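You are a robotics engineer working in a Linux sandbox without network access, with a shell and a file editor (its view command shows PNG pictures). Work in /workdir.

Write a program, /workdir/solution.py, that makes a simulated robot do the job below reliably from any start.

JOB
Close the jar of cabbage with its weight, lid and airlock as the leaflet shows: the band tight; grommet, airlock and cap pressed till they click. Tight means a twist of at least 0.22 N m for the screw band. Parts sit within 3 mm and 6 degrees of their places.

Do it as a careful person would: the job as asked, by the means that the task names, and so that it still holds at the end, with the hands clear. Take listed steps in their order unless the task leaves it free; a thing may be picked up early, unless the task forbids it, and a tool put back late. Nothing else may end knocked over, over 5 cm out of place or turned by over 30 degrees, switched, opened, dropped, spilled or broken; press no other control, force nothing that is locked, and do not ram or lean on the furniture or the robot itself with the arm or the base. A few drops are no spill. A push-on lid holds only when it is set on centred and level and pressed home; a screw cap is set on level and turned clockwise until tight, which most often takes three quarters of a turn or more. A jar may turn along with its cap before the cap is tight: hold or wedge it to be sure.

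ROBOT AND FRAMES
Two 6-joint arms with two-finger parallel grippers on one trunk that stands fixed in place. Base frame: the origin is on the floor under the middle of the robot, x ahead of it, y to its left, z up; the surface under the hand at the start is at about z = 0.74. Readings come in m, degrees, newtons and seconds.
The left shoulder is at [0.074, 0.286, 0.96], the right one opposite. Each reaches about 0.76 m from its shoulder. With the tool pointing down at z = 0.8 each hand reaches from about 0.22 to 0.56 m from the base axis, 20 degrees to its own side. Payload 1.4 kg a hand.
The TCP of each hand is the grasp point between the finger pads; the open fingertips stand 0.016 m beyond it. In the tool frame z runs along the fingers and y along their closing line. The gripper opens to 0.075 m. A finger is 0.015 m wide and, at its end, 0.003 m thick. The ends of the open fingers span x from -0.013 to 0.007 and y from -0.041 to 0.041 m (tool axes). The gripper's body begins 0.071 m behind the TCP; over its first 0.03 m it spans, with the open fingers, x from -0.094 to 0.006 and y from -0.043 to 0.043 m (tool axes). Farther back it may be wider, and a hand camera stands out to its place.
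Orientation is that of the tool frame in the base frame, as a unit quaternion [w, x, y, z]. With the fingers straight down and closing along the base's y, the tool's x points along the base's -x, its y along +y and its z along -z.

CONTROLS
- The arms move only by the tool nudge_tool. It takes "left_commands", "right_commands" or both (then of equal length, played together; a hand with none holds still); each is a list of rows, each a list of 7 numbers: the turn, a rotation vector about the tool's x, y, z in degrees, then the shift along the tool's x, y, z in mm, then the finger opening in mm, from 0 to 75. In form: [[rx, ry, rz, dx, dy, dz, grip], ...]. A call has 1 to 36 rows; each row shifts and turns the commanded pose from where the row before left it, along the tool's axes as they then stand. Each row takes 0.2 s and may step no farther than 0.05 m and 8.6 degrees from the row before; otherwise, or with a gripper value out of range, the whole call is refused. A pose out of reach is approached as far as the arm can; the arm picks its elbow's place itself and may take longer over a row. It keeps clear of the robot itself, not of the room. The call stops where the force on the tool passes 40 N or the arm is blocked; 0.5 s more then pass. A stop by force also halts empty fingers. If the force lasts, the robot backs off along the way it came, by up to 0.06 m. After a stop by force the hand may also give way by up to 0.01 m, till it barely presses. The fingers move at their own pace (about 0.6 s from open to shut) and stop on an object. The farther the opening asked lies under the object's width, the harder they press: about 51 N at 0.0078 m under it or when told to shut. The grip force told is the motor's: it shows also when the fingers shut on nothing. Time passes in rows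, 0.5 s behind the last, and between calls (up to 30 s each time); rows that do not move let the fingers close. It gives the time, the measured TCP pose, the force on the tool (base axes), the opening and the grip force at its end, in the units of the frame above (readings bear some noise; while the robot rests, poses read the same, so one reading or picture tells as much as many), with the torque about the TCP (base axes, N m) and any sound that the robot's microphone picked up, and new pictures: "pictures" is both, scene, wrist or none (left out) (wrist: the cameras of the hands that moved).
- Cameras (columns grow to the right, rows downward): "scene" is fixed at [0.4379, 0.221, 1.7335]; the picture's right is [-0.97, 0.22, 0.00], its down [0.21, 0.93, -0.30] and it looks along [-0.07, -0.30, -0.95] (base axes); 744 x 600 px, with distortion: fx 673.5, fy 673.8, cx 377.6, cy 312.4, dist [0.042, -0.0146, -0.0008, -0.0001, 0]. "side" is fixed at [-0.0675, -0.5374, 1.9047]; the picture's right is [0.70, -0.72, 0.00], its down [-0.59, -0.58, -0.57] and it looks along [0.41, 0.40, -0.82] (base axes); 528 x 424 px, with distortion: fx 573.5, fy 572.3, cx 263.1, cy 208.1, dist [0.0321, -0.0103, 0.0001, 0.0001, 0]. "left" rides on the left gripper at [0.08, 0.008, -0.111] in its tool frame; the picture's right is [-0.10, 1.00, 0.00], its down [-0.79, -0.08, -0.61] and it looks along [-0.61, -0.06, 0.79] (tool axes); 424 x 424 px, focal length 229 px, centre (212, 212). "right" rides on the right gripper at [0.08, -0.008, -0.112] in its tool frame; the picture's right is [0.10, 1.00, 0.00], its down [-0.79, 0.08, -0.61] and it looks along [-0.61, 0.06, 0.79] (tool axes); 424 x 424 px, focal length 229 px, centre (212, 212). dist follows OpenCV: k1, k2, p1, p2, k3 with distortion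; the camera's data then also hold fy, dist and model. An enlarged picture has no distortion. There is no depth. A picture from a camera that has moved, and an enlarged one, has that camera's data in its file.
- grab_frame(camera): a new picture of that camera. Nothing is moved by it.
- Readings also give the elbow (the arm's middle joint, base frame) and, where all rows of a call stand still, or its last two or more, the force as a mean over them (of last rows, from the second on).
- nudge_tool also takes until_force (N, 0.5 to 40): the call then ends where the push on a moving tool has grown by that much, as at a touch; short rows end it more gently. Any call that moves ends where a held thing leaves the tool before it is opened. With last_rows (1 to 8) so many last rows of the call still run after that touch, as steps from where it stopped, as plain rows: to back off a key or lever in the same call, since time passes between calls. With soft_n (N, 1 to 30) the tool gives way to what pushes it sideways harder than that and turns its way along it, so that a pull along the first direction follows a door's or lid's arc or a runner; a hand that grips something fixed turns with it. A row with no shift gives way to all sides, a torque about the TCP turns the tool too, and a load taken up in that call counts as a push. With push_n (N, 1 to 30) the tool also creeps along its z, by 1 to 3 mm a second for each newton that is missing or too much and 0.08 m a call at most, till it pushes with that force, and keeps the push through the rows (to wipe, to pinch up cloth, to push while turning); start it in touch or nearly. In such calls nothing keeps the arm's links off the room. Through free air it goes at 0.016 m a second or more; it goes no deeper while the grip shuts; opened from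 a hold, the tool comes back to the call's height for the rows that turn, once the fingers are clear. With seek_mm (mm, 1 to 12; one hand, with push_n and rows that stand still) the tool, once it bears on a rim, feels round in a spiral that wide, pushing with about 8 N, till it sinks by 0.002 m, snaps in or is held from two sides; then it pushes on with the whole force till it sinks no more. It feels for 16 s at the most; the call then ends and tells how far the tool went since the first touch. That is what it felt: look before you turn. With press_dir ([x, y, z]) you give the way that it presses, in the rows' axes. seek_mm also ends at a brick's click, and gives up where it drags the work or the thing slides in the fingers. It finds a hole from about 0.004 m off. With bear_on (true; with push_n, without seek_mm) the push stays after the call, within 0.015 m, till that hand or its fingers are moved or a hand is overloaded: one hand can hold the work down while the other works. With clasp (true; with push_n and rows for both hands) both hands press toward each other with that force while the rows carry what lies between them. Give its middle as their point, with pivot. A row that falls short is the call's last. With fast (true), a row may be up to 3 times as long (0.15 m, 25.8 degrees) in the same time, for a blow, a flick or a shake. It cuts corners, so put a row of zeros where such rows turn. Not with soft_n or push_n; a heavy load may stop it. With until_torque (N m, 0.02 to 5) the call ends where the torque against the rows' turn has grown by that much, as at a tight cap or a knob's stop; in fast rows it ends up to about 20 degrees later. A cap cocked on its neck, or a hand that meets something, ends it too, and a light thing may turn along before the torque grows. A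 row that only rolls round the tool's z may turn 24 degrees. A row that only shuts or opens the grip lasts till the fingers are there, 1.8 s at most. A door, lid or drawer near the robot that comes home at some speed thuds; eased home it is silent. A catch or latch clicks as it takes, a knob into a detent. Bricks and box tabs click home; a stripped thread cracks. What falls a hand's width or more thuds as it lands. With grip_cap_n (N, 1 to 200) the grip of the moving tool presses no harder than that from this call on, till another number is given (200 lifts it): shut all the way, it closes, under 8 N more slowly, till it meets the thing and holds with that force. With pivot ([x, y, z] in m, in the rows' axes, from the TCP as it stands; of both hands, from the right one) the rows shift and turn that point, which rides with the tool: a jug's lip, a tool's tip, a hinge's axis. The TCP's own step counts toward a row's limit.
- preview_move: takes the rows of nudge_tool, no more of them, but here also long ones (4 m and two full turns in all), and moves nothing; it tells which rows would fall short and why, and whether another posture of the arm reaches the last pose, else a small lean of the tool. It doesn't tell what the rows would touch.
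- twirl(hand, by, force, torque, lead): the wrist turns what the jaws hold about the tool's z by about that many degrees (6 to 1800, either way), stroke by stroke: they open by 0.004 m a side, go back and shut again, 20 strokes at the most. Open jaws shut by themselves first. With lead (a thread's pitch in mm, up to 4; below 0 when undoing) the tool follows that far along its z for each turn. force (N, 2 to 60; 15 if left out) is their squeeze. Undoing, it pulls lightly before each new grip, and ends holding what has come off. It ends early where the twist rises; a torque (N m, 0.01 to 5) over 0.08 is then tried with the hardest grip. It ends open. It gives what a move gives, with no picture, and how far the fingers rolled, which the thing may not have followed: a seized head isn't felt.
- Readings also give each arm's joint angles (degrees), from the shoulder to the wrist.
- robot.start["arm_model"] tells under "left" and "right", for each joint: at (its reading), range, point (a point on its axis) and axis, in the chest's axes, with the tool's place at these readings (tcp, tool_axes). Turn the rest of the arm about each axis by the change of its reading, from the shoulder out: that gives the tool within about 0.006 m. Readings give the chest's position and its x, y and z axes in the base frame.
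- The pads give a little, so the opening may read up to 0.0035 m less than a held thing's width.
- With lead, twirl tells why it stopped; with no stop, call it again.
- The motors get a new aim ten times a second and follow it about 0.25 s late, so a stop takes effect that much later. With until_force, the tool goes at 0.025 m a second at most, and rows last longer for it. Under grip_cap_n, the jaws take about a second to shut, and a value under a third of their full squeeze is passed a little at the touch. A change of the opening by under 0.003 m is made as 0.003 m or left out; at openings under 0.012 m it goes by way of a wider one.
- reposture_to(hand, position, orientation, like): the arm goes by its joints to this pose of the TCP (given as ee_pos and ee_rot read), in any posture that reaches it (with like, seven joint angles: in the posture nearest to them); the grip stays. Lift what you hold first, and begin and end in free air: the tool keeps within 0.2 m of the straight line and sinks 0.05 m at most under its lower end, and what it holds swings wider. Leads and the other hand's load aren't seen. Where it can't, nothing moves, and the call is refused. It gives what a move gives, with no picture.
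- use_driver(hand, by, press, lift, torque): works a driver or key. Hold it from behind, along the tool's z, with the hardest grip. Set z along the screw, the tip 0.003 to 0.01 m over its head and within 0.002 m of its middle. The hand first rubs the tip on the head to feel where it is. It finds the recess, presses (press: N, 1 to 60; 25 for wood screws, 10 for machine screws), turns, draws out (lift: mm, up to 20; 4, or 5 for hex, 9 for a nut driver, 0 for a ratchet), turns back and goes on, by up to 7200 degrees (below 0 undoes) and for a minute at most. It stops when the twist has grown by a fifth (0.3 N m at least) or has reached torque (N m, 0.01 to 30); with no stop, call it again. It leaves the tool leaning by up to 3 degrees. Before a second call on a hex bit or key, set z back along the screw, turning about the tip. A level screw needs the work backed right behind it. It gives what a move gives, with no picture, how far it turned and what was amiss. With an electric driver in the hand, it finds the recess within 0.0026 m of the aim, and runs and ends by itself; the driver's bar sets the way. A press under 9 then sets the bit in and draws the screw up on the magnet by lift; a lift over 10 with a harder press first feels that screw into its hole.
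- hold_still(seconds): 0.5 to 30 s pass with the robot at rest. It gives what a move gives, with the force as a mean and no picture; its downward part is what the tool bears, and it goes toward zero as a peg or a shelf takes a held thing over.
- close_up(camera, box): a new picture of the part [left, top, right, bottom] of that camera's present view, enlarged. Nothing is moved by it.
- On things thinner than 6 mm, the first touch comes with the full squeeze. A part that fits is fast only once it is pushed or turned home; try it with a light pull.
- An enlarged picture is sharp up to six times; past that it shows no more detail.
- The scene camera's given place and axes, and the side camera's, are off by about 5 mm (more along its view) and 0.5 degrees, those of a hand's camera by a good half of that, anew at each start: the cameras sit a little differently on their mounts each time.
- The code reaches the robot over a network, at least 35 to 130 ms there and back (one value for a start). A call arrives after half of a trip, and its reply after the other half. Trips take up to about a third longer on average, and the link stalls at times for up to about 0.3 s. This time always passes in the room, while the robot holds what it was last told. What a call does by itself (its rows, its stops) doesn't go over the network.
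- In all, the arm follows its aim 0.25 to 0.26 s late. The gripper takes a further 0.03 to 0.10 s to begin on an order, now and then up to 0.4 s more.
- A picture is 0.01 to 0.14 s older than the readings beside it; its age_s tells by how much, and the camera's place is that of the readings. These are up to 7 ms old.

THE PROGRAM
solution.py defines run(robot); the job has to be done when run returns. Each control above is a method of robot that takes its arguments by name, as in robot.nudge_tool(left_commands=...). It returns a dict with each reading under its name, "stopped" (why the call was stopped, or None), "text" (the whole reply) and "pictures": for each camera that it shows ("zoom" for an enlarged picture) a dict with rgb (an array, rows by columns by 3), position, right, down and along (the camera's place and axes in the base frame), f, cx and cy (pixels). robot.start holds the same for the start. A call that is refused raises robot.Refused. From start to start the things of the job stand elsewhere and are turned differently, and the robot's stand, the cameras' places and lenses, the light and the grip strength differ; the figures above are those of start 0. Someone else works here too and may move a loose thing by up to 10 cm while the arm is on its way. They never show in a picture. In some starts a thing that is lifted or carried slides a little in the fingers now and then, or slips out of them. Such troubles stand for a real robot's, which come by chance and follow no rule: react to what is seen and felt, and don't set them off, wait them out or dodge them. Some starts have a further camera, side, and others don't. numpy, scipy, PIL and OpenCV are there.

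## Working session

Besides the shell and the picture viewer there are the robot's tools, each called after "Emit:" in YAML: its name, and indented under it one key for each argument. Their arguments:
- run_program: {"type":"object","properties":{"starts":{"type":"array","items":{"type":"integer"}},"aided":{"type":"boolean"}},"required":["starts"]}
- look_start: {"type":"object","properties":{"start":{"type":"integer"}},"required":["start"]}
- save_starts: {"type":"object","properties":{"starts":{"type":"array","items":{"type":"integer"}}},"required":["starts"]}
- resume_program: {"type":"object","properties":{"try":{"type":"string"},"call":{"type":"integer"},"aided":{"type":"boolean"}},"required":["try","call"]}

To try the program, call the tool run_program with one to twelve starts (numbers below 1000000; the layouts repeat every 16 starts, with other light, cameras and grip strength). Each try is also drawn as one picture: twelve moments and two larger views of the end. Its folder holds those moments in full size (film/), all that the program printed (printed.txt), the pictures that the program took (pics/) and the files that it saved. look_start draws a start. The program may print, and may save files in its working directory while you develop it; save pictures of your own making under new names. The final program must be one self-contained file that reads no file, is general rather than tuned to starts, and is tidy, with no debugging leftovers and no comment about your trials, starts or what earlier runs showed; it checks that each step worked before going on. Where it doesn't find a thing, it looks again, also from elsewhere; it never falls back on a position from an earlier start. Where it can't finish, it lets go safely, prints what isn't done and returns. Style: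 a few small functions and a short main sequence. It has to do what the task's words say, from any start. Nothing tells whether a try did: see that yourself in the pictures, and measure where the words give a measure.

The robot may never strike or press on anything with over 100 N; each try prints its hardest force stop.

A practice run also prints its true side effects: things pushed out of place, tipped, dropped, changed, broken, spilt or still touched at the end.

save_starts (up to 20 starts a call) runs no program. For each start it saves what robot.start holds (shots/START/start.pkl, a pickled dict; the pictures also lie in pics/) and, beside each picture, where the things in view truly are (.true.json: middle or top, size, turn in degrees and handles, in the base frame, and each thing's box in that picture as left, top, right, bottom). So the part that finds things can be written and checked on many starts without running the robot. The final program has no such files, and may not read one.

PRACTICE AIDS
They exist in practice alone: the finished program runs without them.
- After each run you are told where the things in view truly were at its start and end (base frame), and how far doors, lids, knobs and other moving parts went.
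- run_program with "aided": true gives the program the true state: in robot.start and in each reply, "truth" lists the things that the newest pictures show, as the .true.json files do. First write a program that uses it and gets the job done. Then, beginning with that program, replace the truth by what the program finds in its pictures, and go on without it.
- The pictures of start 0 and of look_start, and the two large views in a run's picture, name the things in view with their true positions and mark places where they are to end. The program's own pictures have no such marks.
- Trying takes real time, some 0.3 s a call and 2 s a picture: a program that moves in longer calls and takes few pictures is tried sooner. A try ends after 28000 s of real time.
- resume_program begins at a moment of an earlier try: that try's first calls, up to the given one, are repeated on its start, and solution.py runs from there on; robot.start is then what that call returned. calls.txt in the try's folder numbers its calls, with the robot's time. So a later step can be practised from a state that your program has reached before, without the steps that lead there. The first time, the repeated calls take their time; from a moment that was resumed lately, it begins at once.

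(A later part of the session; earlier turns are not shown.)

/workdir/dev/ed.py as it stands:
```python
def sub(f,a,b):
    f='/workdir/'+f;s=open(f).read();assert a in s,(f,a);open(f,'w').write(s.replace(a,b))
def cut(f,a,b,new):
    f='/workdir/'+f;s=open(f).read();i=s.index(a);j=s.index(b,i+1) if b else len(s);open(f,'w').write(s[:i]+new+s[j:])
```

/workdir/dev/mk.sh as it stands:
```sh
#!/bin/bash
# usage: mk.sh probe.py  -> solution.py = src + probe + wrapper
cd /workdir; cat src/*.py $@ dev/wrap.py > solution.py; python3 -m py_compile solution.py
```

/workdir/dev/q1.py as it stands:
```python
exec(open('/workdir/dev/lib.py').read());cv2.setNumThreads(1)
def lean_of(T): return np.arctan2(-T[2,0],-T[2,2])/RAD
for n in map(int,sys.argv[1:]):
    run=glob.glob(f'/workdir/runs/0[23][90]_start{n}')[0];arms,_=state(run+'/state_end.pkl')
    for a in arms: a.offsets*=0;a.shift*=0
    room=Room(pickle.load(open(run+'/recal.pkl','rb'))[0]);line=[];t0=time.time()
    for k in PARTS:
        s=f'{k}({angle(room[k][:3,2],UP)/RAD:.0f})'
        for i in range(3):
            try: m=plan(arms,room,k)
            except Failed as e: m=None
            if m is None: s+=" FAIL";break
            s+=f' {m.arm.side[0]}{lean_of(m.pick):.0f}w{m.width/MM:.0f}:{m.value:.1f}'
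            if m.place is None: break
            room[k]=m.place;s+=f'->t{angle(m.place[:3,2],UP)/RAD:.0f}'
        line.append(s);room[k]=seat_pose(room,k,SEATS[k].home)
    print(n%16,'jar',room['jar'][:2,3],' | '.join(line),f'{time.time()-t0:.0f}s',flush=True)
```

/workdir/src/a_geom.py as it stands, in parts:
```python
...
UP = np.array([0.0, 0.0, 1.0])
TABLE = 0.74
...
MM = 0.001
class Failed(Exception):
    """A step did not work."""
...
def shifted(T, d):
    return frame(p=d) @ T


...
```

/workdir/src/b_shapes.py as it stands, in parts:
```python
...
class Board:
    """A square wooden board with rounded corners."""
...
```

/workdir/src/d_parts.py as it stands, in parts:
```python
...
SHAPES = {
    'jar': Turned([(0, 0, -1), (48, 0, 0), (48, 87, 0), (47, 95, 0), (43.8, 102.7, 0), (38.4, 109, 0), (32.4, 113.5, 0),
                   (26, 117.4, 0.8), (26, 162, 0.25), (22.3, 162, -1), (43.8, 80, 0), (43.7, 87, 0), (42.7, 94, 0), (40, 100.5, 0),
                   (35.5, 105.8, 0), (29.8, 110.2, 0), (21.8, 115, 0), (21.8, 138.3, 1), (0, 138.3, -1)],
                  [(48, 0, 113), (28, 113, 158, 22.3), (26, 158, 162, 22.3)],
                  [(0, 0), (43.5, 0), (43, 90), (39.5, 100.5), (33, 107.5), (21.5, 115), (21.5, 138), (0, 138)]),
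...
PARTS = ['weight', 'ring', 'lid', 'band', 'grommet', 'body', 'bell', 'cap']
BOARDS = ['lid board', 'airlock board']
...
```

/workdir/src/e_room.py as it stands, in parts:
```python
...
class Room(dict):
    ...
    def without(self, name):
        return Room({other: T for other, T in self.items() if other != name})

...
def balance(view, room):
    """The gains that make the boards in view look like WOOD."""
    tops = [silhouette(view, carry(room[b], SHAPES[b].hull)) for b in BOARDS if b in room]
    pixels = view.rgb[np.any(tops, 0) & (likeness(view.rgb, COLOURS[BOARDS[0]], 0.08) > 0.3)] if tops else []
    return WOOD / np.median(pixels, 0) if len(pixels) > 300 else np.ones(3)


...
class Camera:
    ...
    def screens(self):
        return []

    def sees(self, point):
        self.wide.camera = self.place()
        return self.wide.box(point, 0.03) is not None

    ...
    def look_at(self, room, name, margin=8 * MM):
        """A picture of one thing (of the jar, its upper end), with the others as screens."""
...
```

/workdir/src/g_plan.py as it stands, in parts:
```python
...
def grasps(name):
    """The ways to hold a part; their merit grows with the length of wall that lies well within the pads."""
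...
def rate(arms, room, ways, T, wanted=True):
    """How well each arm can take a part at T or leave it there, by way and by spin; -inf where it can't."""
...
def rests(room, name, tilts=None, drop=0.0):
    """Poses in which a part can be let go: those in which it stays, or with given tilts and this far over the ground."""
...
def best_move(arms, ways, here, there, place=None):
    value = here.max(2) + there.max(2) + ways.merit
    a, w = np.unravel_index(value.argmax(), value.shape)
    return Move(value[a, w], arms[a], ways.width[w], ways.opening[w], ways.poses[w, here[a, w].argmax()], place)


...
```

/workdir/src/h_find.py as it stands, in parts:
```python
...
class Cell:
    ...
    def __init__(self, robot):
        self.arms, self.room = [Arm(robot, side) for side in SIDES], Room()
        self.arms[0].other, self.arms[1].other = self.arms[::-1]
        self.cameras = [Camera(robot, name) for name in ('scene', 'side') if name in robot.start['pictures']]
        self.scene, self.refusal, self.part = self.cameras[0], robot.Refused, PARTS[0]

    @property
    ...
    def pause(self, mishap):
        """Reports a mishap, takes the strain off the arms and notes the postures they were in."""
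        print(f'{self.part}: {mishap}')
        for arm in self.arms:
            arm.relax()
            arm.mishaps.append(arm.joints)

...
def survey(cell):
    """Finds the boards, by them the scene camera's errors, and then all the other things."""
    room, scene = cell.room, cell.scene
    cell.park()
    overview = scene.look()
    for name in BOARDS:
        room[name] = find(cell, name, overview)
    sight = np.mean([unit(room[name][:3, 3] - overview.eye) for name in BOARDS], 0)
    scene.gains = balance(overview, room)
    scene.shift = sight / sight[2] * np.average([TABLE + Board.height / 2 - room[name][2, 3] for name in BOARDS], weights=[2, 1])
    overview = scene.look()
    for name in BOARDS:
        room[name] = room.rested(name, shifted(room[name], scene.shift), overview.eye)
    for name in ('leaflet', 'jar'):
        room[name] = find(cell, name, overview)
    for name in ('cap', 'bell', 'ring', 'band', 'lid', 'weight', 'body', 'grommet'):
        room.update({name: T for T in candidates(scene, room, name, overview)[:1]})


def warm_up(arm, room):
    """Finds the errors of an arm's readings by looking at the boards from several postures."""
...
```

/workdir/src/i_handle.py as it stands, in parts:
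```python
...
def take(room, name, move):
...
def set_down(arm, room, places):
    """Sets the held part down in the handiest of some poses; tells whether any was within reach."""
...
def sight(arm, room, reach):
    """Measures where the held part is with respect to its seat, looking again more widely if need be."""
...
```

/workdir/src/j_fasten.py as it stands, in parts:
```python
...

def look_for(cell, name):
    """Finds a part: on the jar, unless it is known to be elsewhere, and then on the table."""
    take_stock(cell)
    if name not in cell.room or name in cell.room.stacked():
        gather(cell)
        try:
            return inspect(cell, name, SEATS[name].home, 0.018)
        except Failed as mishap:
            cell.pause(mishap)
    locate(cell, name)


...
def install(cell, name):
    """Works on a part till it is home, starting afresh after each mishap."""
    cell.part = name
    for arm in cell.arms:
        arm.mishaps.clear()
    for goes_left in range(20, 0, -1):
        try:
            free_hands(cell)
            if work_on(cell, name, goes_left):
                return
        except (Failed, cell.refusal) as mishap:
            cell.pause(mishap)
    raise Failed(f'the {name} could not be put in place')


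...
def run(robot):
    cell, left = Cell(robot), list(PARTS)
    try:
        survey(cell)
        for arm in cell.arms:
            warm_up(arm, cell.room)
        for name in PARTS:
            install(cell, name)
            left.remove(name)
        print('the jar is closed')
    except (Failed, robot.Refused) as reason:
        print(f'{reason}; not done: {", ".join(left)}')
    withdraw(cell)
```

```bash
cd /workdir; (timeout 500 python3 dev/q1.py 48 50 54 55 > /tmp/q1a.txt 2>&1 &); timeout 500 python3 dev/q1.py 49 51 52 > /tmp/q1b.txt 2>&1; sleep 45; cat /tmp/q1a.txt /tmp/q1b.txt | cut -c1-330; cat src/a_geom.py src/c_view.py; sed -n '110,220p' src/e_room.py
```

```text
0 jar [ 0.4  -0.05] weight(0) l18w14:2.3 | ring(0) l18w7:1.6 | lid(45) r42w25:2.1 | band(27) l18w60:2.2 | grommet(0) r12w21:2.1 | body(90) r-90w34:1.0->t90 r60w34:1.9 | bell(0) r24w22:1.8 | cap(47) r-54w41:0.8->t90 r66w41:1.5 74s
2 jar [ 0.45 -0.11] weight(0) r30w14:2.2 | ring(0) l36w7:1.4 | lid(0) r12w25:2.7 | band(0) r24w60:2.4 | grommet(0) r12w21:1.8 | body(91) r-90w34:1.0->t90 r66w34:1.8 | bell(89) r-90w22:-0.7->t90 r72w22:0.6 | cap(41) r24w41:2.0 92s
6 jar [ 0.47 -0.06] weight(0) l30w14:2.1 | ring(0) l30w7:1.5 | lid(23) l48w25:2.4 | band(28) r18w60:2.4 | grommet(63) r66w21:1.5 | body(90) r-90w34:0.9->t90 r66w34:1.8 | bell(89) r-90w22:0.3->t90 r66w22:1.0 | cap(43) r30w41:2.0 52s
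1 jar [ 0.5  -0.05] weight(0) l36w14:2.1 | ring(0) l36w7:1.4 | lid(22) r24w25:2.5 | band(0) l36w60:2.3 | grommet(90) l-72w21:0.5->t90 r60w21:1.1 | body(90) r-90w9:0.7->t90 r60w34:1.6 | bell(0) r42w22:1.6 | cap(0) r36w41:2.0 78s
3 jar [ 0.42 -0.07] weight(0) r18w14:2.3 | ring(0) l24w7:1.5 | lid(0) r12w25:2.7 | band(26) l30w60:2.1 | grommet(0) r30w21:1.6 | body(90) r72w34:1.6 | bell(0) r24w22:1.8 | cap(48) r-30w41:1.4->t0 r24w41:2.0 49s
4 jar [ 0.48 -0.09] weight(0) l36w14:2.1 | ring(0) l36w7:1.4 | lid(0) r18w25:2.7 | band(0) r18w60:2.4 | grommet(0) r18w21:1.8 | body(90) r72w34:1.8 | bell(0) r30w22:1.7 | cap(180) l-132w41:-0.5->t90 l60w41:1.8 50s
"""Closes a jar of cabbage with its weight, lid and airlock, in the leaflet's order."""
from collections import namedtuple
from copy import copy
from functools import cache
from itertools import islice, product

import cv2
import numpy as np
from scipy.optimize import least_squares
from scipy.spatial import cKDTree
from scipy.spatial.transform import Rotation

UP = np.array([0.0, 0.0, 1.0])
TABLE = 0.74
RAD = np.pi / 180
MM = 0.001


class Failed(Exception):
    """A step did not work."""


# ---------------------------------------------------------------- geometry

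def norm(v):
    return np.linalg.norm(v, axis=-1)


def unit(v):
    v = np.asarray(v, float)
    return v / (norm(v)[..., None] + 1e-12)


def rot(v):
    v = np.array(v, float)
    return Rotation.from_rotvec(v.reshape(-1, 3)).as_matrix().reshape(v.shape + (3,))


def rotvec(R):
    return Rotation.from_matrix(R).as_rotvec()


def angle(a, b):
    return np.arccos(np.clip(np.sum(a * b, -1), -1, 1))


def frame(R=np.eye(3), p=np.zeros(3)):
    T = np.zeros(np.broadcast_shapes(np.shape(R)[:-2], np.shape(p)[:-1]) + (4, 4))
    T[..., :3, :3], T[..., :3, 3], T[..., 3, 3] = R, p, 1
    return T


def carry(T, X):
    """The points X, given in the frame T, in the outer frame."""
    return X @ np.swapaxes(T[..., :3, :3], -1, -2) + (T[..., None, :3, 3] if np.ndim(X) > 1 else T[..., :3, 3])


def shifted(T, d):
    return frame(p=d) @ T


def turned(T, v, about):
    return frame(rot(v), about - rot(v) @ about) @ T


def between(A, B, t):
    t = np.asarray(t, float)[..., None]
    return frame(rot(t * rotvec(B[:3, :3] @ A[:3, :3].T)) @ A[:3, :3], A[:3, 3] + t * (B - A)[:3, 3])


def align(a, b):
    """The rotation vector that takes direction a to direction b."""
    return unit(np.cross(a, b)) * angle(a, b)[..., None]


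def heading(az):
    return np.stack([np.cos(az), np.sin(az), 0 * az], -1)


def leaning(az, lean):
    """Tool axes with the fingers down, their tips swung by lean toward the heading az."""
    return rot(np.multiply.outer(az, UP)) @ rot(np.multiply.outer(lean, [0, -1, 0])) @ np.diag([-1.0, 1, -1])


# ---------------------------------------------------------------- arm kinematics

SIDES = {'left': 1, 'right': -1}
LIMITS = np.radians([[-140, 140], [-88, 118], [25, 175], [-88, 88], [-88, 88], [-118, 118]])
LINKS = np.array([[0, 0, 0], [0.02, 0, 0], [0, 0, 0.264], [0.245, 0, 0.06], [0.074, 0, 0], [0, 0, 0]])
AXES = np.eye(3)[[2, 1, 1, 1, 2, 0]]
STIFFNESS = np.array([80, 80, 80, 10, 10, 10.0])  # N m per radian
FLANGE = frame([[0, 0, 1], [0, 1, 0], [-1, 0, 0]], [0.1663, 0, -0.044])


def shoulder(side):
    return np.array([0.06, 0.3 * SIDES[side], 0.96])


def chain(side, q):
    """The frames of the six joints and of the tool."""
    q = q - np.array([0, 0, np.pi / 2, 0, 0, 0])
    frames = [frame(p=shoulder(side))]
    for j in range(6):
        frames.append(frames[-1] @ frame(rot(q[..., j, None] * AXES[j]), LINKS[j]))
    return frames[1:] + [frames[-1] @ FLANGE]


def fk(side, q):
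    return chain(side, q)[-1]


def jacobian(side, q):
    *joints, tool = chain(side, q)
    axes = [F[:3, :3] @ a for F, a in zip(joints, AXES)]
    return np.array([np.r_[np.cross(a, (tool - F)[:3, 3]), a] for F, a in zip(joints, axes)]).T


def ik(side, T):
    x, z = T[..., :3, 0], T[..., :3, 2]
    wrist = T[..., :3, 3] - 0.044 * x - 0.1663 * z - shoulder(side)
    az = np.arctan2(wrist[..., 1], wrist[..., 0])
    out, left = heading(az), heading(az + np.pi / 2)
    xo, xl, zo, zl = [np.sum(u * v, -1) for u in (x, z) for v in (out, left)]
    pitch, yaw = np.arctan2(-z[..., 2], zo), np.arcsin(np.clip(zl, -1, 1))
    c, s = np.cos(pitch), np.sin(pitch)
    roll = np.arctan2(xl * np.cos(yaw) - (xo * c - x[..., 2] * s) * np.sin(yaw), -xo * s - x[..., 2] * c)
    r, h = norm(wrist[..., :2]) - 0.02 - 0.074 * c, wrist[..., 2] + 0.074 * s
    upper, fore = 0.264, np.hypot(0.245, 0.06)
    bend = np.arccos(np.clip((r * r + h * h - upper ** 2 - fore ** 2) / (2 * upper * fore), -1, 1))
    lift = np.arctan2(r, h) - np.arctan2(fore * np.sin(bend), upper + fore * np.cos(bend))
    elbow = bend + np.arctan2(0.06, 0.245)
    return np.stack([az, lift, elbow, pitch - lift - elbow + np.pi / 2, yaw, roll], -1)


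def read_pose(reading, side):
    return frame(Rotation.from_quat(np.roll(reading[side + '_ee_rot'], -1)).as_matrix(), reading[side + '_ee_pos'])


# ---------------------------------------------------------------- fitting shapes to pictures

def likeness(rgb, colours, tolerance):
    """How near each pixel is to a range of colours, 0 to 1."""
    def features(c):
        return np.log(np.float32(c) + 8) @ np.float32([[1, 0, 0], [-1, -1, 0.15], [0, 1, 0]])
    pixels, ends, least = features(rgb), features(colours), np.inf
    for a, b in zip(ends[:-1], ends[1:]):
        nearest = a + np.clip((pixels - a) @ (b - a) / np.sum((b - a) ** 2), 0, 1)[..., None] * (b - a)
        least = np.minimum(least, norm(pixels - nearest) / (tolerance * (1 + 2.5 * norm(nearest[..., :2]))))
    return np.exp(-0.5 * least ** 2)


class View:
    """A picture without distortion, the camera's place, and the things that may hide others in it."""

    def __init__(self, picture, gains=1.0):
        self.R = rot(rotvec(np.c_[picture['right'], picture['down'], picture['along']]))
        self.eye, self.screens = np.array(picture['position']), []
        self.f, self.centre = picture['f'], np.array([picture['cx'], picture['cy']]) - 0.5
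        self.rgb = cv2.GaussianBlur(picture['rgb'].astype(np.float32), (0, 0), 1.0) * np.float32(gains)
        self.extent, self.tint, self.maps = np.array(self.rgb.shape[1::-1]), np.ones_like(self.rgb[..., 0]), {}

    @property
    def camera(self):
        return frame(self.R, self.eye)

    @camera.setter
    def camera(self, T):
        self.R, self.eye = T[:3, :3], T[:3, 3]

    def favour(self, colours):
        """From now on edges count less where none of these colours is near."""
        self.maps, self.tint = {}, 0.4 + 0.6 * cv2.dilate(np.float32(likeness(self.rgb, colours, 0.07)), np.ones((9, 9)))
        return self

    def showing(self, seen, T):
        """A copy whose camera is moved so that what it shows at the pose seen lies at T."""
        view = copy(self)
        view.eye = self.eye + (T - seen)[:3, 3]
        view.screens = [(screen, shifted(S, (T - seen)[:3, 3])) for screen, S in self.screens]
        return view

    def pixel(self, X):
        d = (X - self.eye) @ self.R
        return self.centre + self.f * d[..., :2] / np.maximum(d[..., 2:], 1e-3)

    def scale(self, X):
        return self.f / np.maximum((X - self.eye) @ self.R[:, 2], 1e-3)

    def ray(self, u):
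        u = (u - self.centre) / self.f
        return np.concatenate([u, np.ones_like(u[..., :1])], -1) @ self.R.T

    def at_height(self, u, z):
        ray = self.ray(u)
        return self.eye + ray * (z - self.eye[2]) / np.minimum(ray[..., 2:], -1e-3)

    def box(self, centre, radius):
        """The part of the picture that shows a ball, or None."""
        u, r = self.pixel(centre), radius * self.scale(centre) / (unit(centre - self.eye) @ self.R[:, 2])
        low, high = np.maximum(u - r, 0), np.minimum(u + r, self.extent)
        return [int(v) for v in (*low, *high)] if (high - low).min() > max(0.7 * r, 8) else None

    def outline(self, shape, T, screened=True):
        """A shape's edge points, their pixels, normals and weights, and the share that is in sight."""
        X, tangents, weights = shape.edges(carry(np.linalg.inv(T), self.eye))
        X, tangents = carry(T, X), tangents @ T[:3, :3].T
        u = self.pixel(X)
        normals = unit(self.pixel(X + 1e-4 * tangents) - u)[:, ::-1] * [-1, 1]
        seen = (np.abs(u - self.extent / 2) < self.extent / 2 - 4).all(1) | (not screened)
        seen &= ~hidden(X, self.eye, self.screens if screened else ())
        return X[seen], u[seen], normals[seen], weights[seen], weights[seen].sum() / weights.sum()

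    def crossings(self, u, normals, reach):
        """The four clearest edges along each normal: their offsets and strengths."""
        steps = np.arange(-reach, reach + 1)
        line = np.float32(u[:, None] + np.arange(-reach - 5, reach + 6)[:, None] * normals[:, None])
        across = np.float32(normals[:, None, ::-1] * [-2.5, 2.5])
        profile = sum(cv2.remap(self.rgb, line + k * across, None, cv2.INTER_LINEAR, borderMode=cv2.BORDER_REPLICATE)
                      for k in (-1, 0, 1)) / 3
        slope = norm(profile[:, 2:] - profile[:, :-2]) / 2
        before, here, after = slope[:, 3:-5], slope[:, 4:-4], slope[:, 5:-3]
        offsets = steps + np.clip(0.5 * (before - after) / np.minimum(before - 2 * here + after, -1e-9), -0.5, 0.5)
        relief = np.maximum(here - np.minimum(slope[:, :-8], slope[:, 8:]), 0) / (profile[:, 5:-5].mean(2) + 40)
        strengths = (here >= before) * (here > after) * relief ** 2 / (relief ** 2 + 0.014 ** 2)
        best = np.argsort(-strengths, 1)[:, :4]
        return np.take_along_axis(offsets, best, 1), np.take_along_axis(strengths, best, 1)

    def directions(self, shrink):
        """Maps of how clearly an edge runs through each pixel, for twelve directions of its normal."""
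        small = cv2.resize(np.log(self.rgb + 20), None, fx=shrink, fy=shrink, interpolation=cv2.INTER_AREA)
        gx, gy = cv2.Sobel(small, -1, 1, 0) / 8, cv2.Sobel(small, -1, 0, 1) / 8
        xx, yy, xy = (gx * gx).sum(2), (gy * gy).sum(2), (gx * gy).sum(2)
        maps = [((xx - yy) * np.cos(t) + 2 * xy * np.sin(t)) / (xx + yy + 0.035 ** 2) for t in np.arange(12) * np.pi / 6]
        return np.maximum(np.float32(maps), 0) ** 2 * cv2.resize(self.tint, xx.shape[::-1], interpolation=cv2.INTER_AREA)


def belief(shift, tilt, spin=1e-4, axis=UP):
    """The information matrix of a pose known to within these spreads (m, rad)."""
    H = np.diag(np.r_[np.ones(3) / np.square(shift), np.ones(3) / tilt ** 2])
    H[3:, 3:] += np.outer(axis, axis) * (1 / spin ** 2 - 1 / tilt ** 2)
    return H


def difference(A, B):
    return np.r_[(A - B)[:3, 3], rotvec(A[:3, :3] @ B[:3, :3].T)]


Match = namedtuple('Match', 'pose share evidence')


def fit(views, shape, T, prior, slack=1.5 * MM):
    """Moves a shape on to the edges in the views, held toward T by the prior."""
    home = T
    for stage in (1, 0.55, 0.3, 0.15):
        terms, step = [], np.zeros(6)
        for view in views:
            X, u, normals, weights, _ = view.outline(shape, T)
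            if len(X) >= 12:
                spread, d = max(stage * slack * view.scale(T[:3, 3]), 1.0), (X - view.eye) @ view.R
                offsets, strengths = view.crossings(u, normals, int(2.5 * spread) + 2)
                J = np.c_[normals, -np.sum(normals * d[:, :2], 1) / d[:, 2]] * view.f / d[:, 2:] @ view.R.T
                terms.append((np.c_[J, np.cross(X - T[:3, 3], J)] / spread, offsets / spread, strengths, weights))
        if not terms:
            break
        J, offsets, strengths, weights = map(np.concatenate, zip(*terms))
        for s in (1, 1, 0.85, 0.7, 0.7):
            match = strengths * np.exp(-0.5 * ((offsets - (J @ step)[:, None]) / s) ** 2)
            total = match.sum(1) + 1e-9
            weighted = J.T * weights * total / (total + 0.25) * np.minimum(1, 1.5 * strengths.max(1)) / (9 * s * s)
            step = np.linalg.solve(weighted @ J + prior, weighted @ ((match * offsets).sum(1) / total) + prior @ difference(home, T))
        T = shifted(turned(T, step[3:], T[:3, 3]), step[:3])
    verdicts = np.array([judge(view, shape, T) for view in views])
    return Match(T, verdicts[:, 0].mean(), verdicts[:, 1].sum())


def judge(view, shape, T):
    """What share of a shape's edges the view shows, and by how much those outweigh the missing ones."""
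    X, u, normals, weights, in_sight = view.outline(shape, T)
    if len(X) < 12:
        return 0.0, -1.0
    pitch = shape.step * view.scale(T[:3, 3])
    spread = max(0.13 * pitch, 1.0)
    offsets, strengths = view.crossings(u, normals, int(2.5 * spread) + 2)
    match = (strengths * np.exp(-0.5 * (offsets / spread) ** 2)).max(1)
    apart = u[:, None] - u
    crowd = np.exp(-0.5 * (np.sum(apart * normals, 2) / (1.5 * spread)) ** 2 - 0.5 * (norm(apart) / pitch) ** 2)
    weights = weights / crowd.sum(1)
    return match @ weights / weights.sum() * min(1, in_sight / 0.3), (match - 0.3) @ weights * shape.step / shape.size


def slide(view, shape, poses, reach, grain=0.45):
    """Slides each pose across the picture to where its edges match best; gives the scores and the poses there."""
    scale = view.scale(poses[0][:3, 3])
    shrink = round(min(1, 1 / (grain * shape.step * scale)), 2)
    maps = view.maps[shrink] = view.maps[shrink] if shrink in view.maps else view.directions(shrink)
    r = int(reach * scale * shrink) + 1
    limit, maps = np.array(maps.shape[:0:-1]) + r, np.pad(maps, ((0, 0), (2 * r + 1,) * 2, (2 * r + 1,) * 2))
    scores, found = [], []
    for T in poses:
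        _, u, normals, weights, _ = view.outline(shape, T, screened=False)
        way = np.round(np.arctan2(normals[:, 1], normals[:, 0]) * 12 / np.pi).astype(int) % 12
        u = np.clip(np.round((u + 0.5) * shrink - 0.5), -r - 1, limit).astype(int) + r + 1
        score = np.zeros((2 * r + 1, 2 * r + 1), np.float32)
        for (x, y), k, w in zip(u.tolist(), way.tolist(), weights.tolist()):
            score += w * maps[k, y:y + 2 * r + 1, x:x + 2 * r + 1]
        offset = (np.array(np.unravel_index(score.argmax(), score.shape))[::-1] - r) / shrink
        scores.append(score.max() / weights.sum())
        found.append(shifted(T, view.R[:, :2] @ offset / view.scale(T[:3, 3])))
    return np.array(scores), np.array(found)


def sweep(view, shape, poses, reach, grain=0.45):
    """The poses, slid on to the picture's edges, the best first."""
    scores, found = slide(view, shape, poses, reach, grain)
    return found[np.argsort(-scores)]


    """The orientations in which a thing may be found."""
    if name not in PARTS:
        return rot(np.outer({'jar': [0], 'leaflet': np.arange(-60, 61, 2)}.get(name, np.arange(0, 90, 2)), UP) * RAD)
    tilts = np.linspace(0, np.pi, 2 * int(np.clip(SHAPES[name].size / 0.0035, 5, 10)) + 1)
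    axes = [np.sin(t) * heading(az) + np.cos(t) * UP for t in tilts
            for az in np.linspace(0, 2 * np.pi, 1 + int(2 * len(tilts) * np.sin(t)), endpoint=False)]
    return posed(np.zeros(3), np.array(axes))[:, :3, :3]


def end_evidence(view, T):
    """How well the end of the bell that a view shows suits a pose, -1 to 1: only the closed end is evenly shaded."""
    facing = unit(view.eye - T[:3, 3]) @ T[:3, 2]
    X = carry(T, np.concatenate([r * MM * heading(np.arange(16) * np.pi / 8) for r in (2, 4.5, 7)]))
    X += np.sign(facing) * T[:3, 2] * SHAPES['bell'].height / 2
    if abs(facing) < 0.35 or hidden(X, view.eye, view.screens).mean() > 0.1:
        return 0.0
    low, high = np.percentile(cv2.remap(view.rgb, np.float32(view.pixel(X))[None], None, cv2.INTER_LINEAR).mean(2) + 5, [10, 90])
    return np.sign(facing) * np.clip((0.45 - np.log(high / low)) / 0.2, -1, 1)


def polish(views, room, name, poses):
    """Fits a resting part to views that show it at these poses, and marks down poses in which it would hardly stay.

    The share is that of the last view."""
    shape, T = SHAPES[name], poses[0]
    poses = [room.rested(name, S, view.eye) for view, S in zip(views, poses)]
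    views, T = [view.showing(S, poses[0]) for view, S in zip(views, poses)], poses[0]
    if abs(T[2, 2]) < 0.999:
        T = fit(views, shape, T, belief(0.006, 0.2, axis=T[:3, 2]), slack=2 * MM).pose
    axis, sway, tilt = T[:3, 2], 0.1, angle(T[:3, 2], UP) / RAD
    rest = min(RESTS[name], key=lambda r: abs(r - tilt))
    if abs(rest - tilt) < 13:
        axis, sway = unit(axis * [1, 1, 0]) * np.sin(rest * RAD) + UP * np.cos(rest * RAD), 0.02 if rest % 180 else 0.005
    T = room.rested(name, posed(T[:3, 3], axis), views[0].eye)
    prior = belief([0.01, 0.01, 0.001], sway, axis=axis)
    matches = [fit([view], shape, sweep(view, shape, [T], 2.5 * MM, 0.2)[0], prior, slack=0.8 * MM) for view in views]
    match = matches[0]
    if len(views) > 1:
        match = fit([view.showing(m.pose, match.pose) for view, m in zip(views, matches)], shape, match.pose, prior, slack=0.8 * MM)
    if sway < 0.1:
        odds = 0.9 if rest > 90 else 1.0
    else:
        odds = 0.8 if room.props(name, match.pose) > 1 else 0.4
    ends = sum(end_evidence(view, m.pose) * m.share for view, m in zip(views, matches) if name == 'bell')
    return Match(match.pose, matches[-1].share, match.evidence - (1 - odds) * abs(match.evidence) + 1.2 * ends)


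def recognise(views, room, name, spot):
    """The poses of a thing near a spot that suit the views, the best first."""
    shape = SHAPES[name]
    for view in views:
        if name == 'leaflet':
            view.rgb = cv2.morphologyEx(view.rgb, cv2.MORPH_CLOSE, np.ones((9, 9)))
        if name not in ('body', 'jar'):
            view.favour(COLOURS[name])
    scores, found = zip(*[slide(view, shape, frame(attitudes(name), spot), min(0.9 * shape.size, 0.15)) for view in views])
    options = np.swapaxes(found, 0, 1)[np.argsort(-np.sum(scores, 0))]
    tried = [poses for poses in options if abs(poses[0, 2, 2]) > 0.999 and name in PARTS]
    for poses in options[:80]:
        if len(tried) < (14 if name in PARTS else 4) and all(norm(difference(poses[0], S[0]) * np.repeat([250, 3], 3)) > 1 for S in tried):
            tried.append(poses)
    if name in PARTS:
        matches = [polish(views, room, name, poses) for poses in tried]
    else:
        prior = belief([0.02, 0.02, 0.015 if name in BOARDS else 1e-3], 1e-4, 1e-4 if name == 'jar' else 0.1)
        matches = [fit(views, shape, room.rested(name, poses[0], views[0].eye), prior, slack=shape.step) for poses in tried]
    return sorted(matches, key=lambda match: -match.evidence)


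class Camera:
    """A fixed camera, with what is known of the error in its place and of its colour cast."""

    def __init__(self, robot, name):
        self.robot, self.name, self.wide = robot, name, View(robot.start['pictures'][name])
        self.told, self.shift, self.gains = self.wide.camera, np.zeros(3), np.ones(3)

    def place(self, told=None):
        return shifted(self.told, self.shift)

    def screens(self):
        return []

    def sees(self, point):
        self.wide.camera = self.place()
        return self.wide.box(point, 0.03) is not None

    def look(self, centre=None, radius=None):
        """A picture of a ball of space, or of all that the camera sees."""
        self.wide.camera = self.place()
        box = [0, 0, *self.wide.extent.tolist()] if centre is None else self.wide.box(centre, radius)
        if box is None:
            raise Failed(f'the place is out of the {self.name} camera\'s sight')
        view = View(self.robot.close_up(camera=self.name, box=box)['pictures']['zoom'], self.gains)
        view.camera = self.place(view.camera)
        view.screens = self.screens()
        return view

    def look_at(self, room, name, margin=8 * MM):
        """A picture of one thing (of the jar, its upper end), with the others as screens."""
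        centre, radius = room[name][:3, 3], SHAPES[name].size + margin
        if name == 'jar':
            centre, radius = centre + 0.045 * UP, 0.055 + margin
        view = self.look(centre, radius)
        view.screens += [(SHAPES[other], T) for other, T in room.items() if other not in (name, 'leaflet')
                         and norm(np.cross(T[:3, 3] - centre, unit(view.eye - centre))) < radius + SHAPES[other].size]
        return view
```

```bash
cd /workdir; cat /tmp/q1a.txt | tail -1 | cut -c1-330; python3 - <<'E'
exec(open('/workdir/dev/ed.py').read())
f='src/h_find.py'
sub(f,"""        self.scene, self.refusal, self.part = self.cameras[0], robot.Refused, PARTS[0]
""","""        self.scene, self.part = self.cameras[0], PARTS[0]
        self.troubles = Failed, robot.Refused, ValueError  # the last from a fit or a choice with nothing to go on
""")
sub(f,"""    scene.gains = balance(overview, room)
    scene.shift = sight / sight[2] * np.average([TABLE + Board.height / 2 - room[name][2, 3] for name in BOARDS], weights=[2, 1])
""","""    error = sight / sight[2] * np.average([TABLE + Board.height / 2 - room[name][2, 3] for name in BOARDS], weights=[2, 1])
    scene.gains, scene.shift = scene.gains * balance(overview, room), scene.shift + error
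""")
sub(f,"shifted(room[name], scene.shift)","shifted(room[name], error)")
f='src/j_fasten.py'
s=open(f).read().replace("except (Failed, cell.refusal) as","except cell.troubles as").replace("except (Failed, robot.Refused) as","except cell.troubles as");open(f,'w').write(s)
sub(f,"""def look_for(cell, name):
""",'''def prepare(cell):
    """Finds the things and the errors of the arms' readings, starting afresh after a mishap."""
    for _ in range(3):
        try:
            survey(cell)
            for arm in cell.arms:
                warm_up(arm, cell.room)
            return
        except cell.troubles as mishap:
            cell.pause(mishap)
    raise Failed('the things could not be made out')


def look_for(cell, name):
''')
sub(f,"""        survey(cell)
        for arm in cell.arms:
            warm_up(arm, cell.room)
        for name in PARTS:
""","""        prepare(cell)
        for name in PARTS:
""")
E
cat src/*.py > /tmp/final.py; python3 -m pyflakes /tmp/final.py 2>&1 | head; python3 - <<'E'
import ast,re,collections
s=open('/tmp/final.py').read();t=ast.parse(s)
names=[n.name for n in ast.walk(t) if isinstance(n,(ast.FunctionDef,ast.ClassDef))]+[x.id for n in t.body if isinstance(n,ast.Assign) for x in n.targets if isinstance(x,ast.Name)]
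print('used once:',[n for n in set(names) if len(re.findall(r'\b'+n+r'\b',s))<2])
at={n.attr for n in ast.walk(t) if isinstance(n,ast.Attribute) and isinstance(n.ctx,ast.Store)}-{n.attr for n in ast.walk(t) if isinstance(n,ast.Attribute) and isinstance(n.ctx,ast.Load)};print('attrs never read',at)
for fn in ast.walk(t):
    if isinstance(fn,ast.FunctionDef):
        st={n.id for n in ast.walk(fn) if isinstance(n,ast.Name) and isinstance(n.ctx,ast.Store)}|{a.arg for a in fn.args.args};ld={n.id for n in ast.walk(fn) if isinstance(n,ast.Name) and isinstance(n.ctx,ast.Load)}
        if st-ld-{'_','self'}: print(fn.name,st-ld-{'_','self'})
print(sorted([(n.end_lineno-n.lineno+1,n.name) for n in ast.walk(t) if isinstance(n,ast.FunctionDef)])[-8:])
print('long lines',collections.Counter(min(len(l)//10*10,150) for l in s.split('\n') if len(l)>120)); print(len(re.findall(r'\n\n\n\n',s)), s.count('\n'))
print([l[:90] for l in s.split('\n') if 'look_at(' in l or '.sees(' in l]); print([l.strip()[:100] for l in s.split('\n') if 'print(' in l])
E
```

```text
6 jar [ 0.47 -0.06] weight(0) l30w14:2.1 | ring(0) l30w7:1.5 | lid(23) l48w25:2.4 | band(28) r18w60:2.4 | grommet(63) r66w21:1.5 | body(90) r-90w34:0.9->t90 r66w34:1.8 | bell(89) r-90w22:0.3->t90 r66w22:1.0 | cap(43) r30w41:2.0 52s
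python3.13: No module named pyflakes
used once: ['run']
attrs never read set()
edges {'eye'}
edges {'eye'}
place {'told'}
[(21, 'plan'), (22, 'rate'), (23, 'edges'), (23, 'fit'), (25, 'polish'), (27, 'screw_band'), (27, 'spots'), (31, 'work_on')]
long lines Counter({120: 48, 130: 7})
1 1909
['    def look_at(self, room, name, margin=8 * MM):', '        if camera.sees(spot) and all(norm(spot - m.pose[:3, 3]) > 1.3 * SHAPES[name].size ', '    return arm.look_at(room, name, 0.025)', '    views = [cell.scene.look_at(room, name, 0.025)]', '        if cell.scene.sees(T[:3, 3]) and examine(cell, name):', '    view, shape = arm.look_at(room, name, 0.02), SHAPES[name]']
["print(f'{self.part}: {mishap}')", 'print(mishap)', "print('the jar is closed')", 'print(f\'{reason}; not done: {", ".join(left)}\')']
```

```bash
cd /workdir; python3 - <<'E'
exec(open('/workdir/dev/ed.py').read())
sub('src/e_room.py','''    def look_at(self, room, name, margin=8 * MM):
        """A picture of one thing (of the jar, its upper end), with the others as screens."""
        centre, radius = room[name][:3, 3], SHAPES[name].size + margin
        if name == 'jar':
            centre, radius = centre + 0.045 * UP, 0.055 + margin
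''','''    def look_at(self, room, name, margin):
        """A picture of one part, with the other things as screens."""
        centre, radius = room[name][:3, 3], SHAPES[name].size + margin
''')
E
cat > dev/flip.py <<'E'

_inst=install
def install(cell,name):
    room=cell.room;cell.part=name
    try:
        look_for(cell,name);ways,others=grasps(name),room.without(name);here=rate(cell.arms,others,ways,room[name])
        for tilt,drop in ((140,.004),(130,.015),(120,.02),(110,.03)):
            m=max([best_move(cell.arms,ways,here,rate(cell.arms,others,ways,T),T) for T in rests(others,name,[tilt],drop)],key=lambda m:m.value)
            print('FLIP',name,tilt,m.value)
            if m.value>-np.inf:
                take(room,name,m);set_down(m.arm,room,[m.place]);break
    except Failed as e: cell.pause(e)
    print('FLIPPED')
    _inst(cell,name)
    if name=='band': raise Failed('end')
E
dev/mk.sh dev/flip.py
```

```text
(no output)
```

Emit:
run_program:
  starts: [105,116]
  aided: true

```text
start 105: the program ran to its end; ended at 1515 s after 799 calls; force stops 0; side effects: none; picture: runs/054_start105/film.png
truly, at the start (base frame, m): fermenting jar middle [0.407, -0.085, 0.821], turned 157.0 degrees; clay weight middle [0.447, 0.1, 0.768], turned 89.0 degrees; sealing ring middle [0.397, 0.184, 0.762], turned -112.0 degrees; pierced lid middle [0.298, 0.109, 0.766], turned -134.0 degrees; float bell middle [0.347, -0.3, 0.756], turned 10.0 degrees; screw band middle [0.272, 0.216, 0.761], turned -24.0 degrees; rubber grommet middle [0.362, -0.18, 0.748], turned 105.0 degrees; airlock body middle [0.543, -0.265, 0.757], turned 129.0 degrees; airlock cap middle [0.419, -0.305, 0.764], turned 151.0 degrees; airlock board middle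 [0.43, -0.26, 0.749], turned -90.0 degrees; lid board middle [0.376, 0.147, 0.749], turned -78.0 degrees
truly, at the end (base frame, m): fermenting jar middle [0.405, -0.085, 0.821], turned 150.0 degrees; clay weight middle [0.405, -0.084, 0.888], turned 20.0 degrees; sealing ring middle [0.405, -0.085, 0.901], turned 122.0 degrees; pierced lid middle [0.405, -0.085, 0.909], turned 50.0 degrees; float bell middle [0.347, -0.3, 0.756], turned 10.0 degrees; screw band middle [0.405, -0.085, 0.9], turned -51.0 degrees; rubber grommet middle [0.362, -0.18, 0.748], turned 105.0 degrees; airlock body middle [0.543, -0.265, 0.757], turned 129.0 degrees; airlock cap middle [0.419, -0.305, 0.764], turned 151.0 degrees
truly, parts that move: pizza box right side turns from 90 (shut) to 0 (open) degrees: 0 at the start, 0 to 0 on the way, 0 at the end; pizza box right front ear turns from 90 (shut) to 0 (open) degrees: -0 at the start, -0 to -0 on the way, -0 at the end

start 116: the program ran to its end; ended at 1340 s after 743 calls; force stops 0; side effects: none; picture: runs/054_start116/film.png
truly, at the start (base frame, m): fermenting jar middle [0.478, -0.079, 0.821], turned -3.0 degrees; clay weight middle [0.532, 0.103, 0.768], turned -52.0 degrees; sealing ring middle [0.512, 0.196, 0.762], turned 101.0 degrees; pierced lid middle [0.454, 0.036, 0.766], turned -65.0 degrees; float bell middle [0.512, -0.275, 0.774], turned -86.0 degrees; screw band middle [0.413, 0.115, 0.768], turned 180.0 degrees; rubber grommet middle [0.412, -0.223, 0.758], turned -88.0 degrees; airlock body middle [0.411, -0.382, 0.757], turned -111.0 degrees; airlock cap middle [0.332, -0.278, 0.746], turned -163.0 degrees; airlock board middle [0.449, -0.257, 0.749], turned -88.0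 degrees; lid board middle [0.49, 0.128, 0.749], turned -72.0 degrees
truly, at the end (base frame, m): fermenting jar middle [0.481, -0.079, 0.821], turned -12.0 degrees; clay weight middle [0.482, -0.079, 0.888], turned 104.0 degrees; sealing ring middle [0.481, -0.078, 0.901], turned -93.0 degrees; pierced lid middle [0.48, -0.078, 0.909], turned -112.0 degrees; float bell middle [0.512, -0.275, 0.774], turned -86.0 degrees; screw band middle [0.481, -0.079, 0.9], turned -12.0 degrees; rubber grommet middle [0.412, -0.223, 0.758], turned -88.0 degrees; airlock body middle [0.411, -0.382, 0.757], turned -111.0 degrees; airlock cap middle [0.332, -0.278, 0.746], turned -163.0 degrees
truly, parts that move: pizza box right side turns from 90 (shut) to 0 (open) degrees: 0 at the start, 0 to 0 on the way, 0 at the end; pizza box right back ear turns from 90 (shut) to 0 (open) degrees: 0 at the start, 0 to 0 on the way, 0 at the end
```

```bash
cd /workdir; for d in runs/054_*; do echo "## $d"; grep -v -E 'register|\] jar|measure|recognise|aim|took|turned|lowered|stroke' $d/out.txt | cut -c1-150 | head -60; done
```

```text
## runs/054_start105
===== weight 49 cpu 32
  [56] located weight [ 40.2 187.4  18.3] t0 TRUE [ 40. 185.  17.] t0
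FLIP weight 140 -inf
FLIP weight 130 -inf
FLIP weight 120 -inf
FLIP weight 110 -0.585745147078635
FLIPPED
  [107] located weight [-31.8 207.5  28.1] t90 TRUE [-32. 207.  27.] t90
  [107] plan left lean 54 w 14.0 [ 2.76  4.78 17.32] value 1.04 None
  [174] INSPECT weight [  1.5 138.5   0.3] TRUE [ -1.   1. 137.] t0
===== ring 174 cpu 101
  [183] located ring [ -9.8 268.7  19.2] t0 TRUE [-10. 269.  18.] t0
FLIP ring 140 -inf
FLIP ring 130 -inf
FLIP ring 120 -inf
FLIP ring 110 1.307733387252518
FLIPPED
  [225] located ring [-62.8 252.4  18.9] t0 TRUE [-63. 253.  18.] t0
  [225] plan right lean 24 w 7.0 [-20.78   9.01  16.23] value 1.56 None
  [310] INSPECT ring [  0.2 157.1   0.2] TRUE [ -1.   0. 156.] t0
===== lid 310 cpu 166
  [318] located lid [-108.7  194.4   18.2] t0 TRUE [-109.  194.   18.] t0
FLIP lid 140 -inf
FLIP lid 130 -inf
FLIP lid 120 -inf
FLIP lid 110 1.2663467043190537
FLIPPED
  [360] located lid [-23.  268.3  18.3] t180 TRUE [-23. 268.  18.] t180
  [360] plan left lean -132 w 52.0 [ 6.86  7.62 -9.24] value -0.14 (array([0.38, 0.18, 0.81]), array([ 0.  , -0.94,  0.34]))
  [402] located lid [-31.  315.4  18.1] t0 TRUE [-31. 315.  18.] t0
  [402] plan right lean 42 w 25.0 [-1.9  -3.28 16.  ] value 2.53 None
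  [456] INSPECT lid [0.4 4.1 0.4] TRUE [ -1.  -1. 161.] t0
===== band 456 cpu 276
  [524] located band [-134.9  302.1    9.6] t23 TRUE [-135.  301.   10.] t23
FLIP band 140 -inf
FLIP band 130 -inf
FLIP band 120 1.2625990818008253
FLIPPED
  [574] located band [-26.8 211.4  16.3] t180 TRUE [-27. 211.  18.] t180
  [574] plan left lean -126 w 60.0 [ 2.95  3.28 -8.98] value 0.81 (array([0.38, 0.14, 0.79]), array([-0.71, -0.71,  0.  ]))
  [614] located band [-24.2 227.3  37.5] t90 TRUE [-25. 227.  38.] t90
  [614] plan left lean 54 w 60.0 [0.99 1.09 7.03] value 1.44 None
  [652] INSPECT band [  0.  155.    0.5] TRUE [  0.   0. 156.] t0
  [796] INSPECT band [  0.  150.2   0.6] TRUE [  0.   0. 150.] t0
end; not done: band, grommet, body, bell, cap
calls 799 cpu 432
## runs/054_start116
===== weight 52 cpu 35
  [59] located weight [ 55.9 183.6  17.2] t0 TRUE [ 54. 182.  17.] t0
FLIP weight 140 -inf
FLIP weight 130 -inf
FLIP weight 120 -inf
FLIP weight 110 -0.5386785964274705
FLIPPED
  [103] located weight [ 35.1 190.7  19.9] t143 TRUE [ 34. 189.  20.] t144
  [103] plan left lean -84 w 42.0 [  4.24 -13.04  -5.45] value -1.17 (array([0.38, 0.24, 0.76]), array([-0.5 , -0.5 ,  0.71]))
  [131] located weight [-87.8 316.1  -0.7] t0 TRUE [-90. 314.  -1.] t0
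  [131] plan left lean 36 w 14.0 [-2.8   0.6  18.64] value 2.09 None
  [198] INSPECT weight [  1.2 138.6   0.3] TRUE [  1.   0. 137.] t0
===== ring 198 cpu 114
  [208] located ring [ 35.3 276.9  18.9] t0 TRUE [ 34. 275.  18.] t0
FLIP ring 140 -inf
FLIP ring 130 -inf
FLIP ring 120 -inf
FLIP ring 110 1.324325706955516
FLIPPED
  [250] located ring [ 42.3 223.1  18.9] t0 TRUE [ 41. 222.  18.] t0
  [250] plan left lean 36 w 7.0 [ 0.15 22.97 15.72] value 1.43 None
  [310] INSPECT ring [  0.1 157.    0.3] TRUE [  0.   0. 156.] t0
===== lid 310 cpu 169
  [320] located lid [-23.7 116.4  18.4] t0 TRUE [-24. 115.  18.] t0
FLIP lid 140 -inf
FLIP lid 130 -inf
FLIP lid 120 -inf
FLIP lid 110 1.4890099082645167
FLIPPED
  [366] located lid [ 24.  259.3  18.6] t180 TRUE [ 23. 258.  18.] t180
  [366] plan left lean 138 w 52.0 [ 3.17  9.76 -9.61] value 0.33 (array([0.52, 0.18, 0.81]), array([0.94, 0.  , 0.34]))
  [408] located lid [ -7.1 253.6  18.5] t0 TRUE [ -8. 252.  18.] t0
  [408] plan right lean 42 w 25.0 [-2.54 -2.82 16.  ] value 2.53 None
  [457] INSPECT lid [0.1 4.  0.4] TRUE [  0.   0. 161.] t0
===== band 457 cpu 278
  [467] located band [-63.2 195.8  16.3] t0 TRUE [-65. 194.  18.] t0
FLIP band 140 -inf
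FLIP band 130 -inf
FLIP band 120 -inf
FLIP band 110 1.219522968793954
FLIPPED
  [506] located band [-63.2 318.1  -1.4] t180 TRUE [-65. 315.  -0.] t180
  [506] plan left lean -132 w 60.0 [ 3.49  2.53 -9.44] value 0.48 (array([0.44, 0.16, 0.79]), array([ 0., -1.,  0.]))
  [549] located band [-34.9 235.6  37.2] t90 TRUE [-36. 234.  38.] t90
  [549] plan left lean 72 w 60.0 [-0.8   7.59  7.88] value 1.34 None
  [608] INSPECT band [  0.  155.    0.5] TRUE [  0.   0. 156.] t0
  [740] INSPECT band [  0.1 150.3   0.6] TRUE [  0.   0. 150.] t0
end; not done: band, grommet, body, bell, cap
calls 743 cpu 389
```

```bash
cd /workdir; ls; ls src dev; wc -l src/*.py; cat dev/mk.sh
```

```text
__pycache__
bak
dev
pics
runs
shots
solution.py
src
start0
dev:
b1.py
b2.py
b3.py
b4.py
bad.py
bare.pkl
base0.py
bundle.py
calls.py
cmdq.py
common.py
ed.py
fake.py
flip.py
g0.py
g1.py
g2.py
g3.py
g4.py
ik0.py
j1.py
j2.py
j3.py
jumps.py
k1.py
kin0.py
lib.py
mk.sh
mont.py
obs.py
obs2.py
p1.py
p10.py
p11.py
p12.py
p2.py
p20.py
p21.py
p3.py
p4.py
p5.py
p6.py
p7.py
p8.py
p9.py
phys.py
q1.py
q2.py
q3.py
q4.py
q5.py
r1.py
r2.py
r3.py
r4.py
reg.pkl
s1.py
s1.sh
s2.py
shapes0.py
show.py
sl.py
sum.sh
t1.py
t10.py
t11.py
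t2.py
t3.py
t4.py
t5.py
t6.py
t7.py
t8.py
t9.py
u0.py
u1.py
u2.py
u3.py
u4.py
u5.py
u6.py
u7.py
vis0.py
w1.py
wrap.py

src:
a_geom.py
b_shapes.py
c_view.py
d_parts.py
e_room.py
f_arm.py
g_plan.py
h_find.py
i_handle.py
j_fasten.py
  138 src/a_geom.py
  184 src/b_shapes.py
  179 src/c_view.py
   47 src/d_parts.py
  215 src/e_room.py
  272 src/f_arm.py
  145 src/g_plan.py
  184 src/h_find.py
  264 src/i_handle.py
  279 src/j_fasten.py
 1907 total
#!/bin/bash
# usage: mk.sh probe.py  -> solution.py = src + probe + wrapper
cd /workdir; cat src/*.py $@ dev/wrap.py > solution.py; python3 -m py_compile solution.py
```

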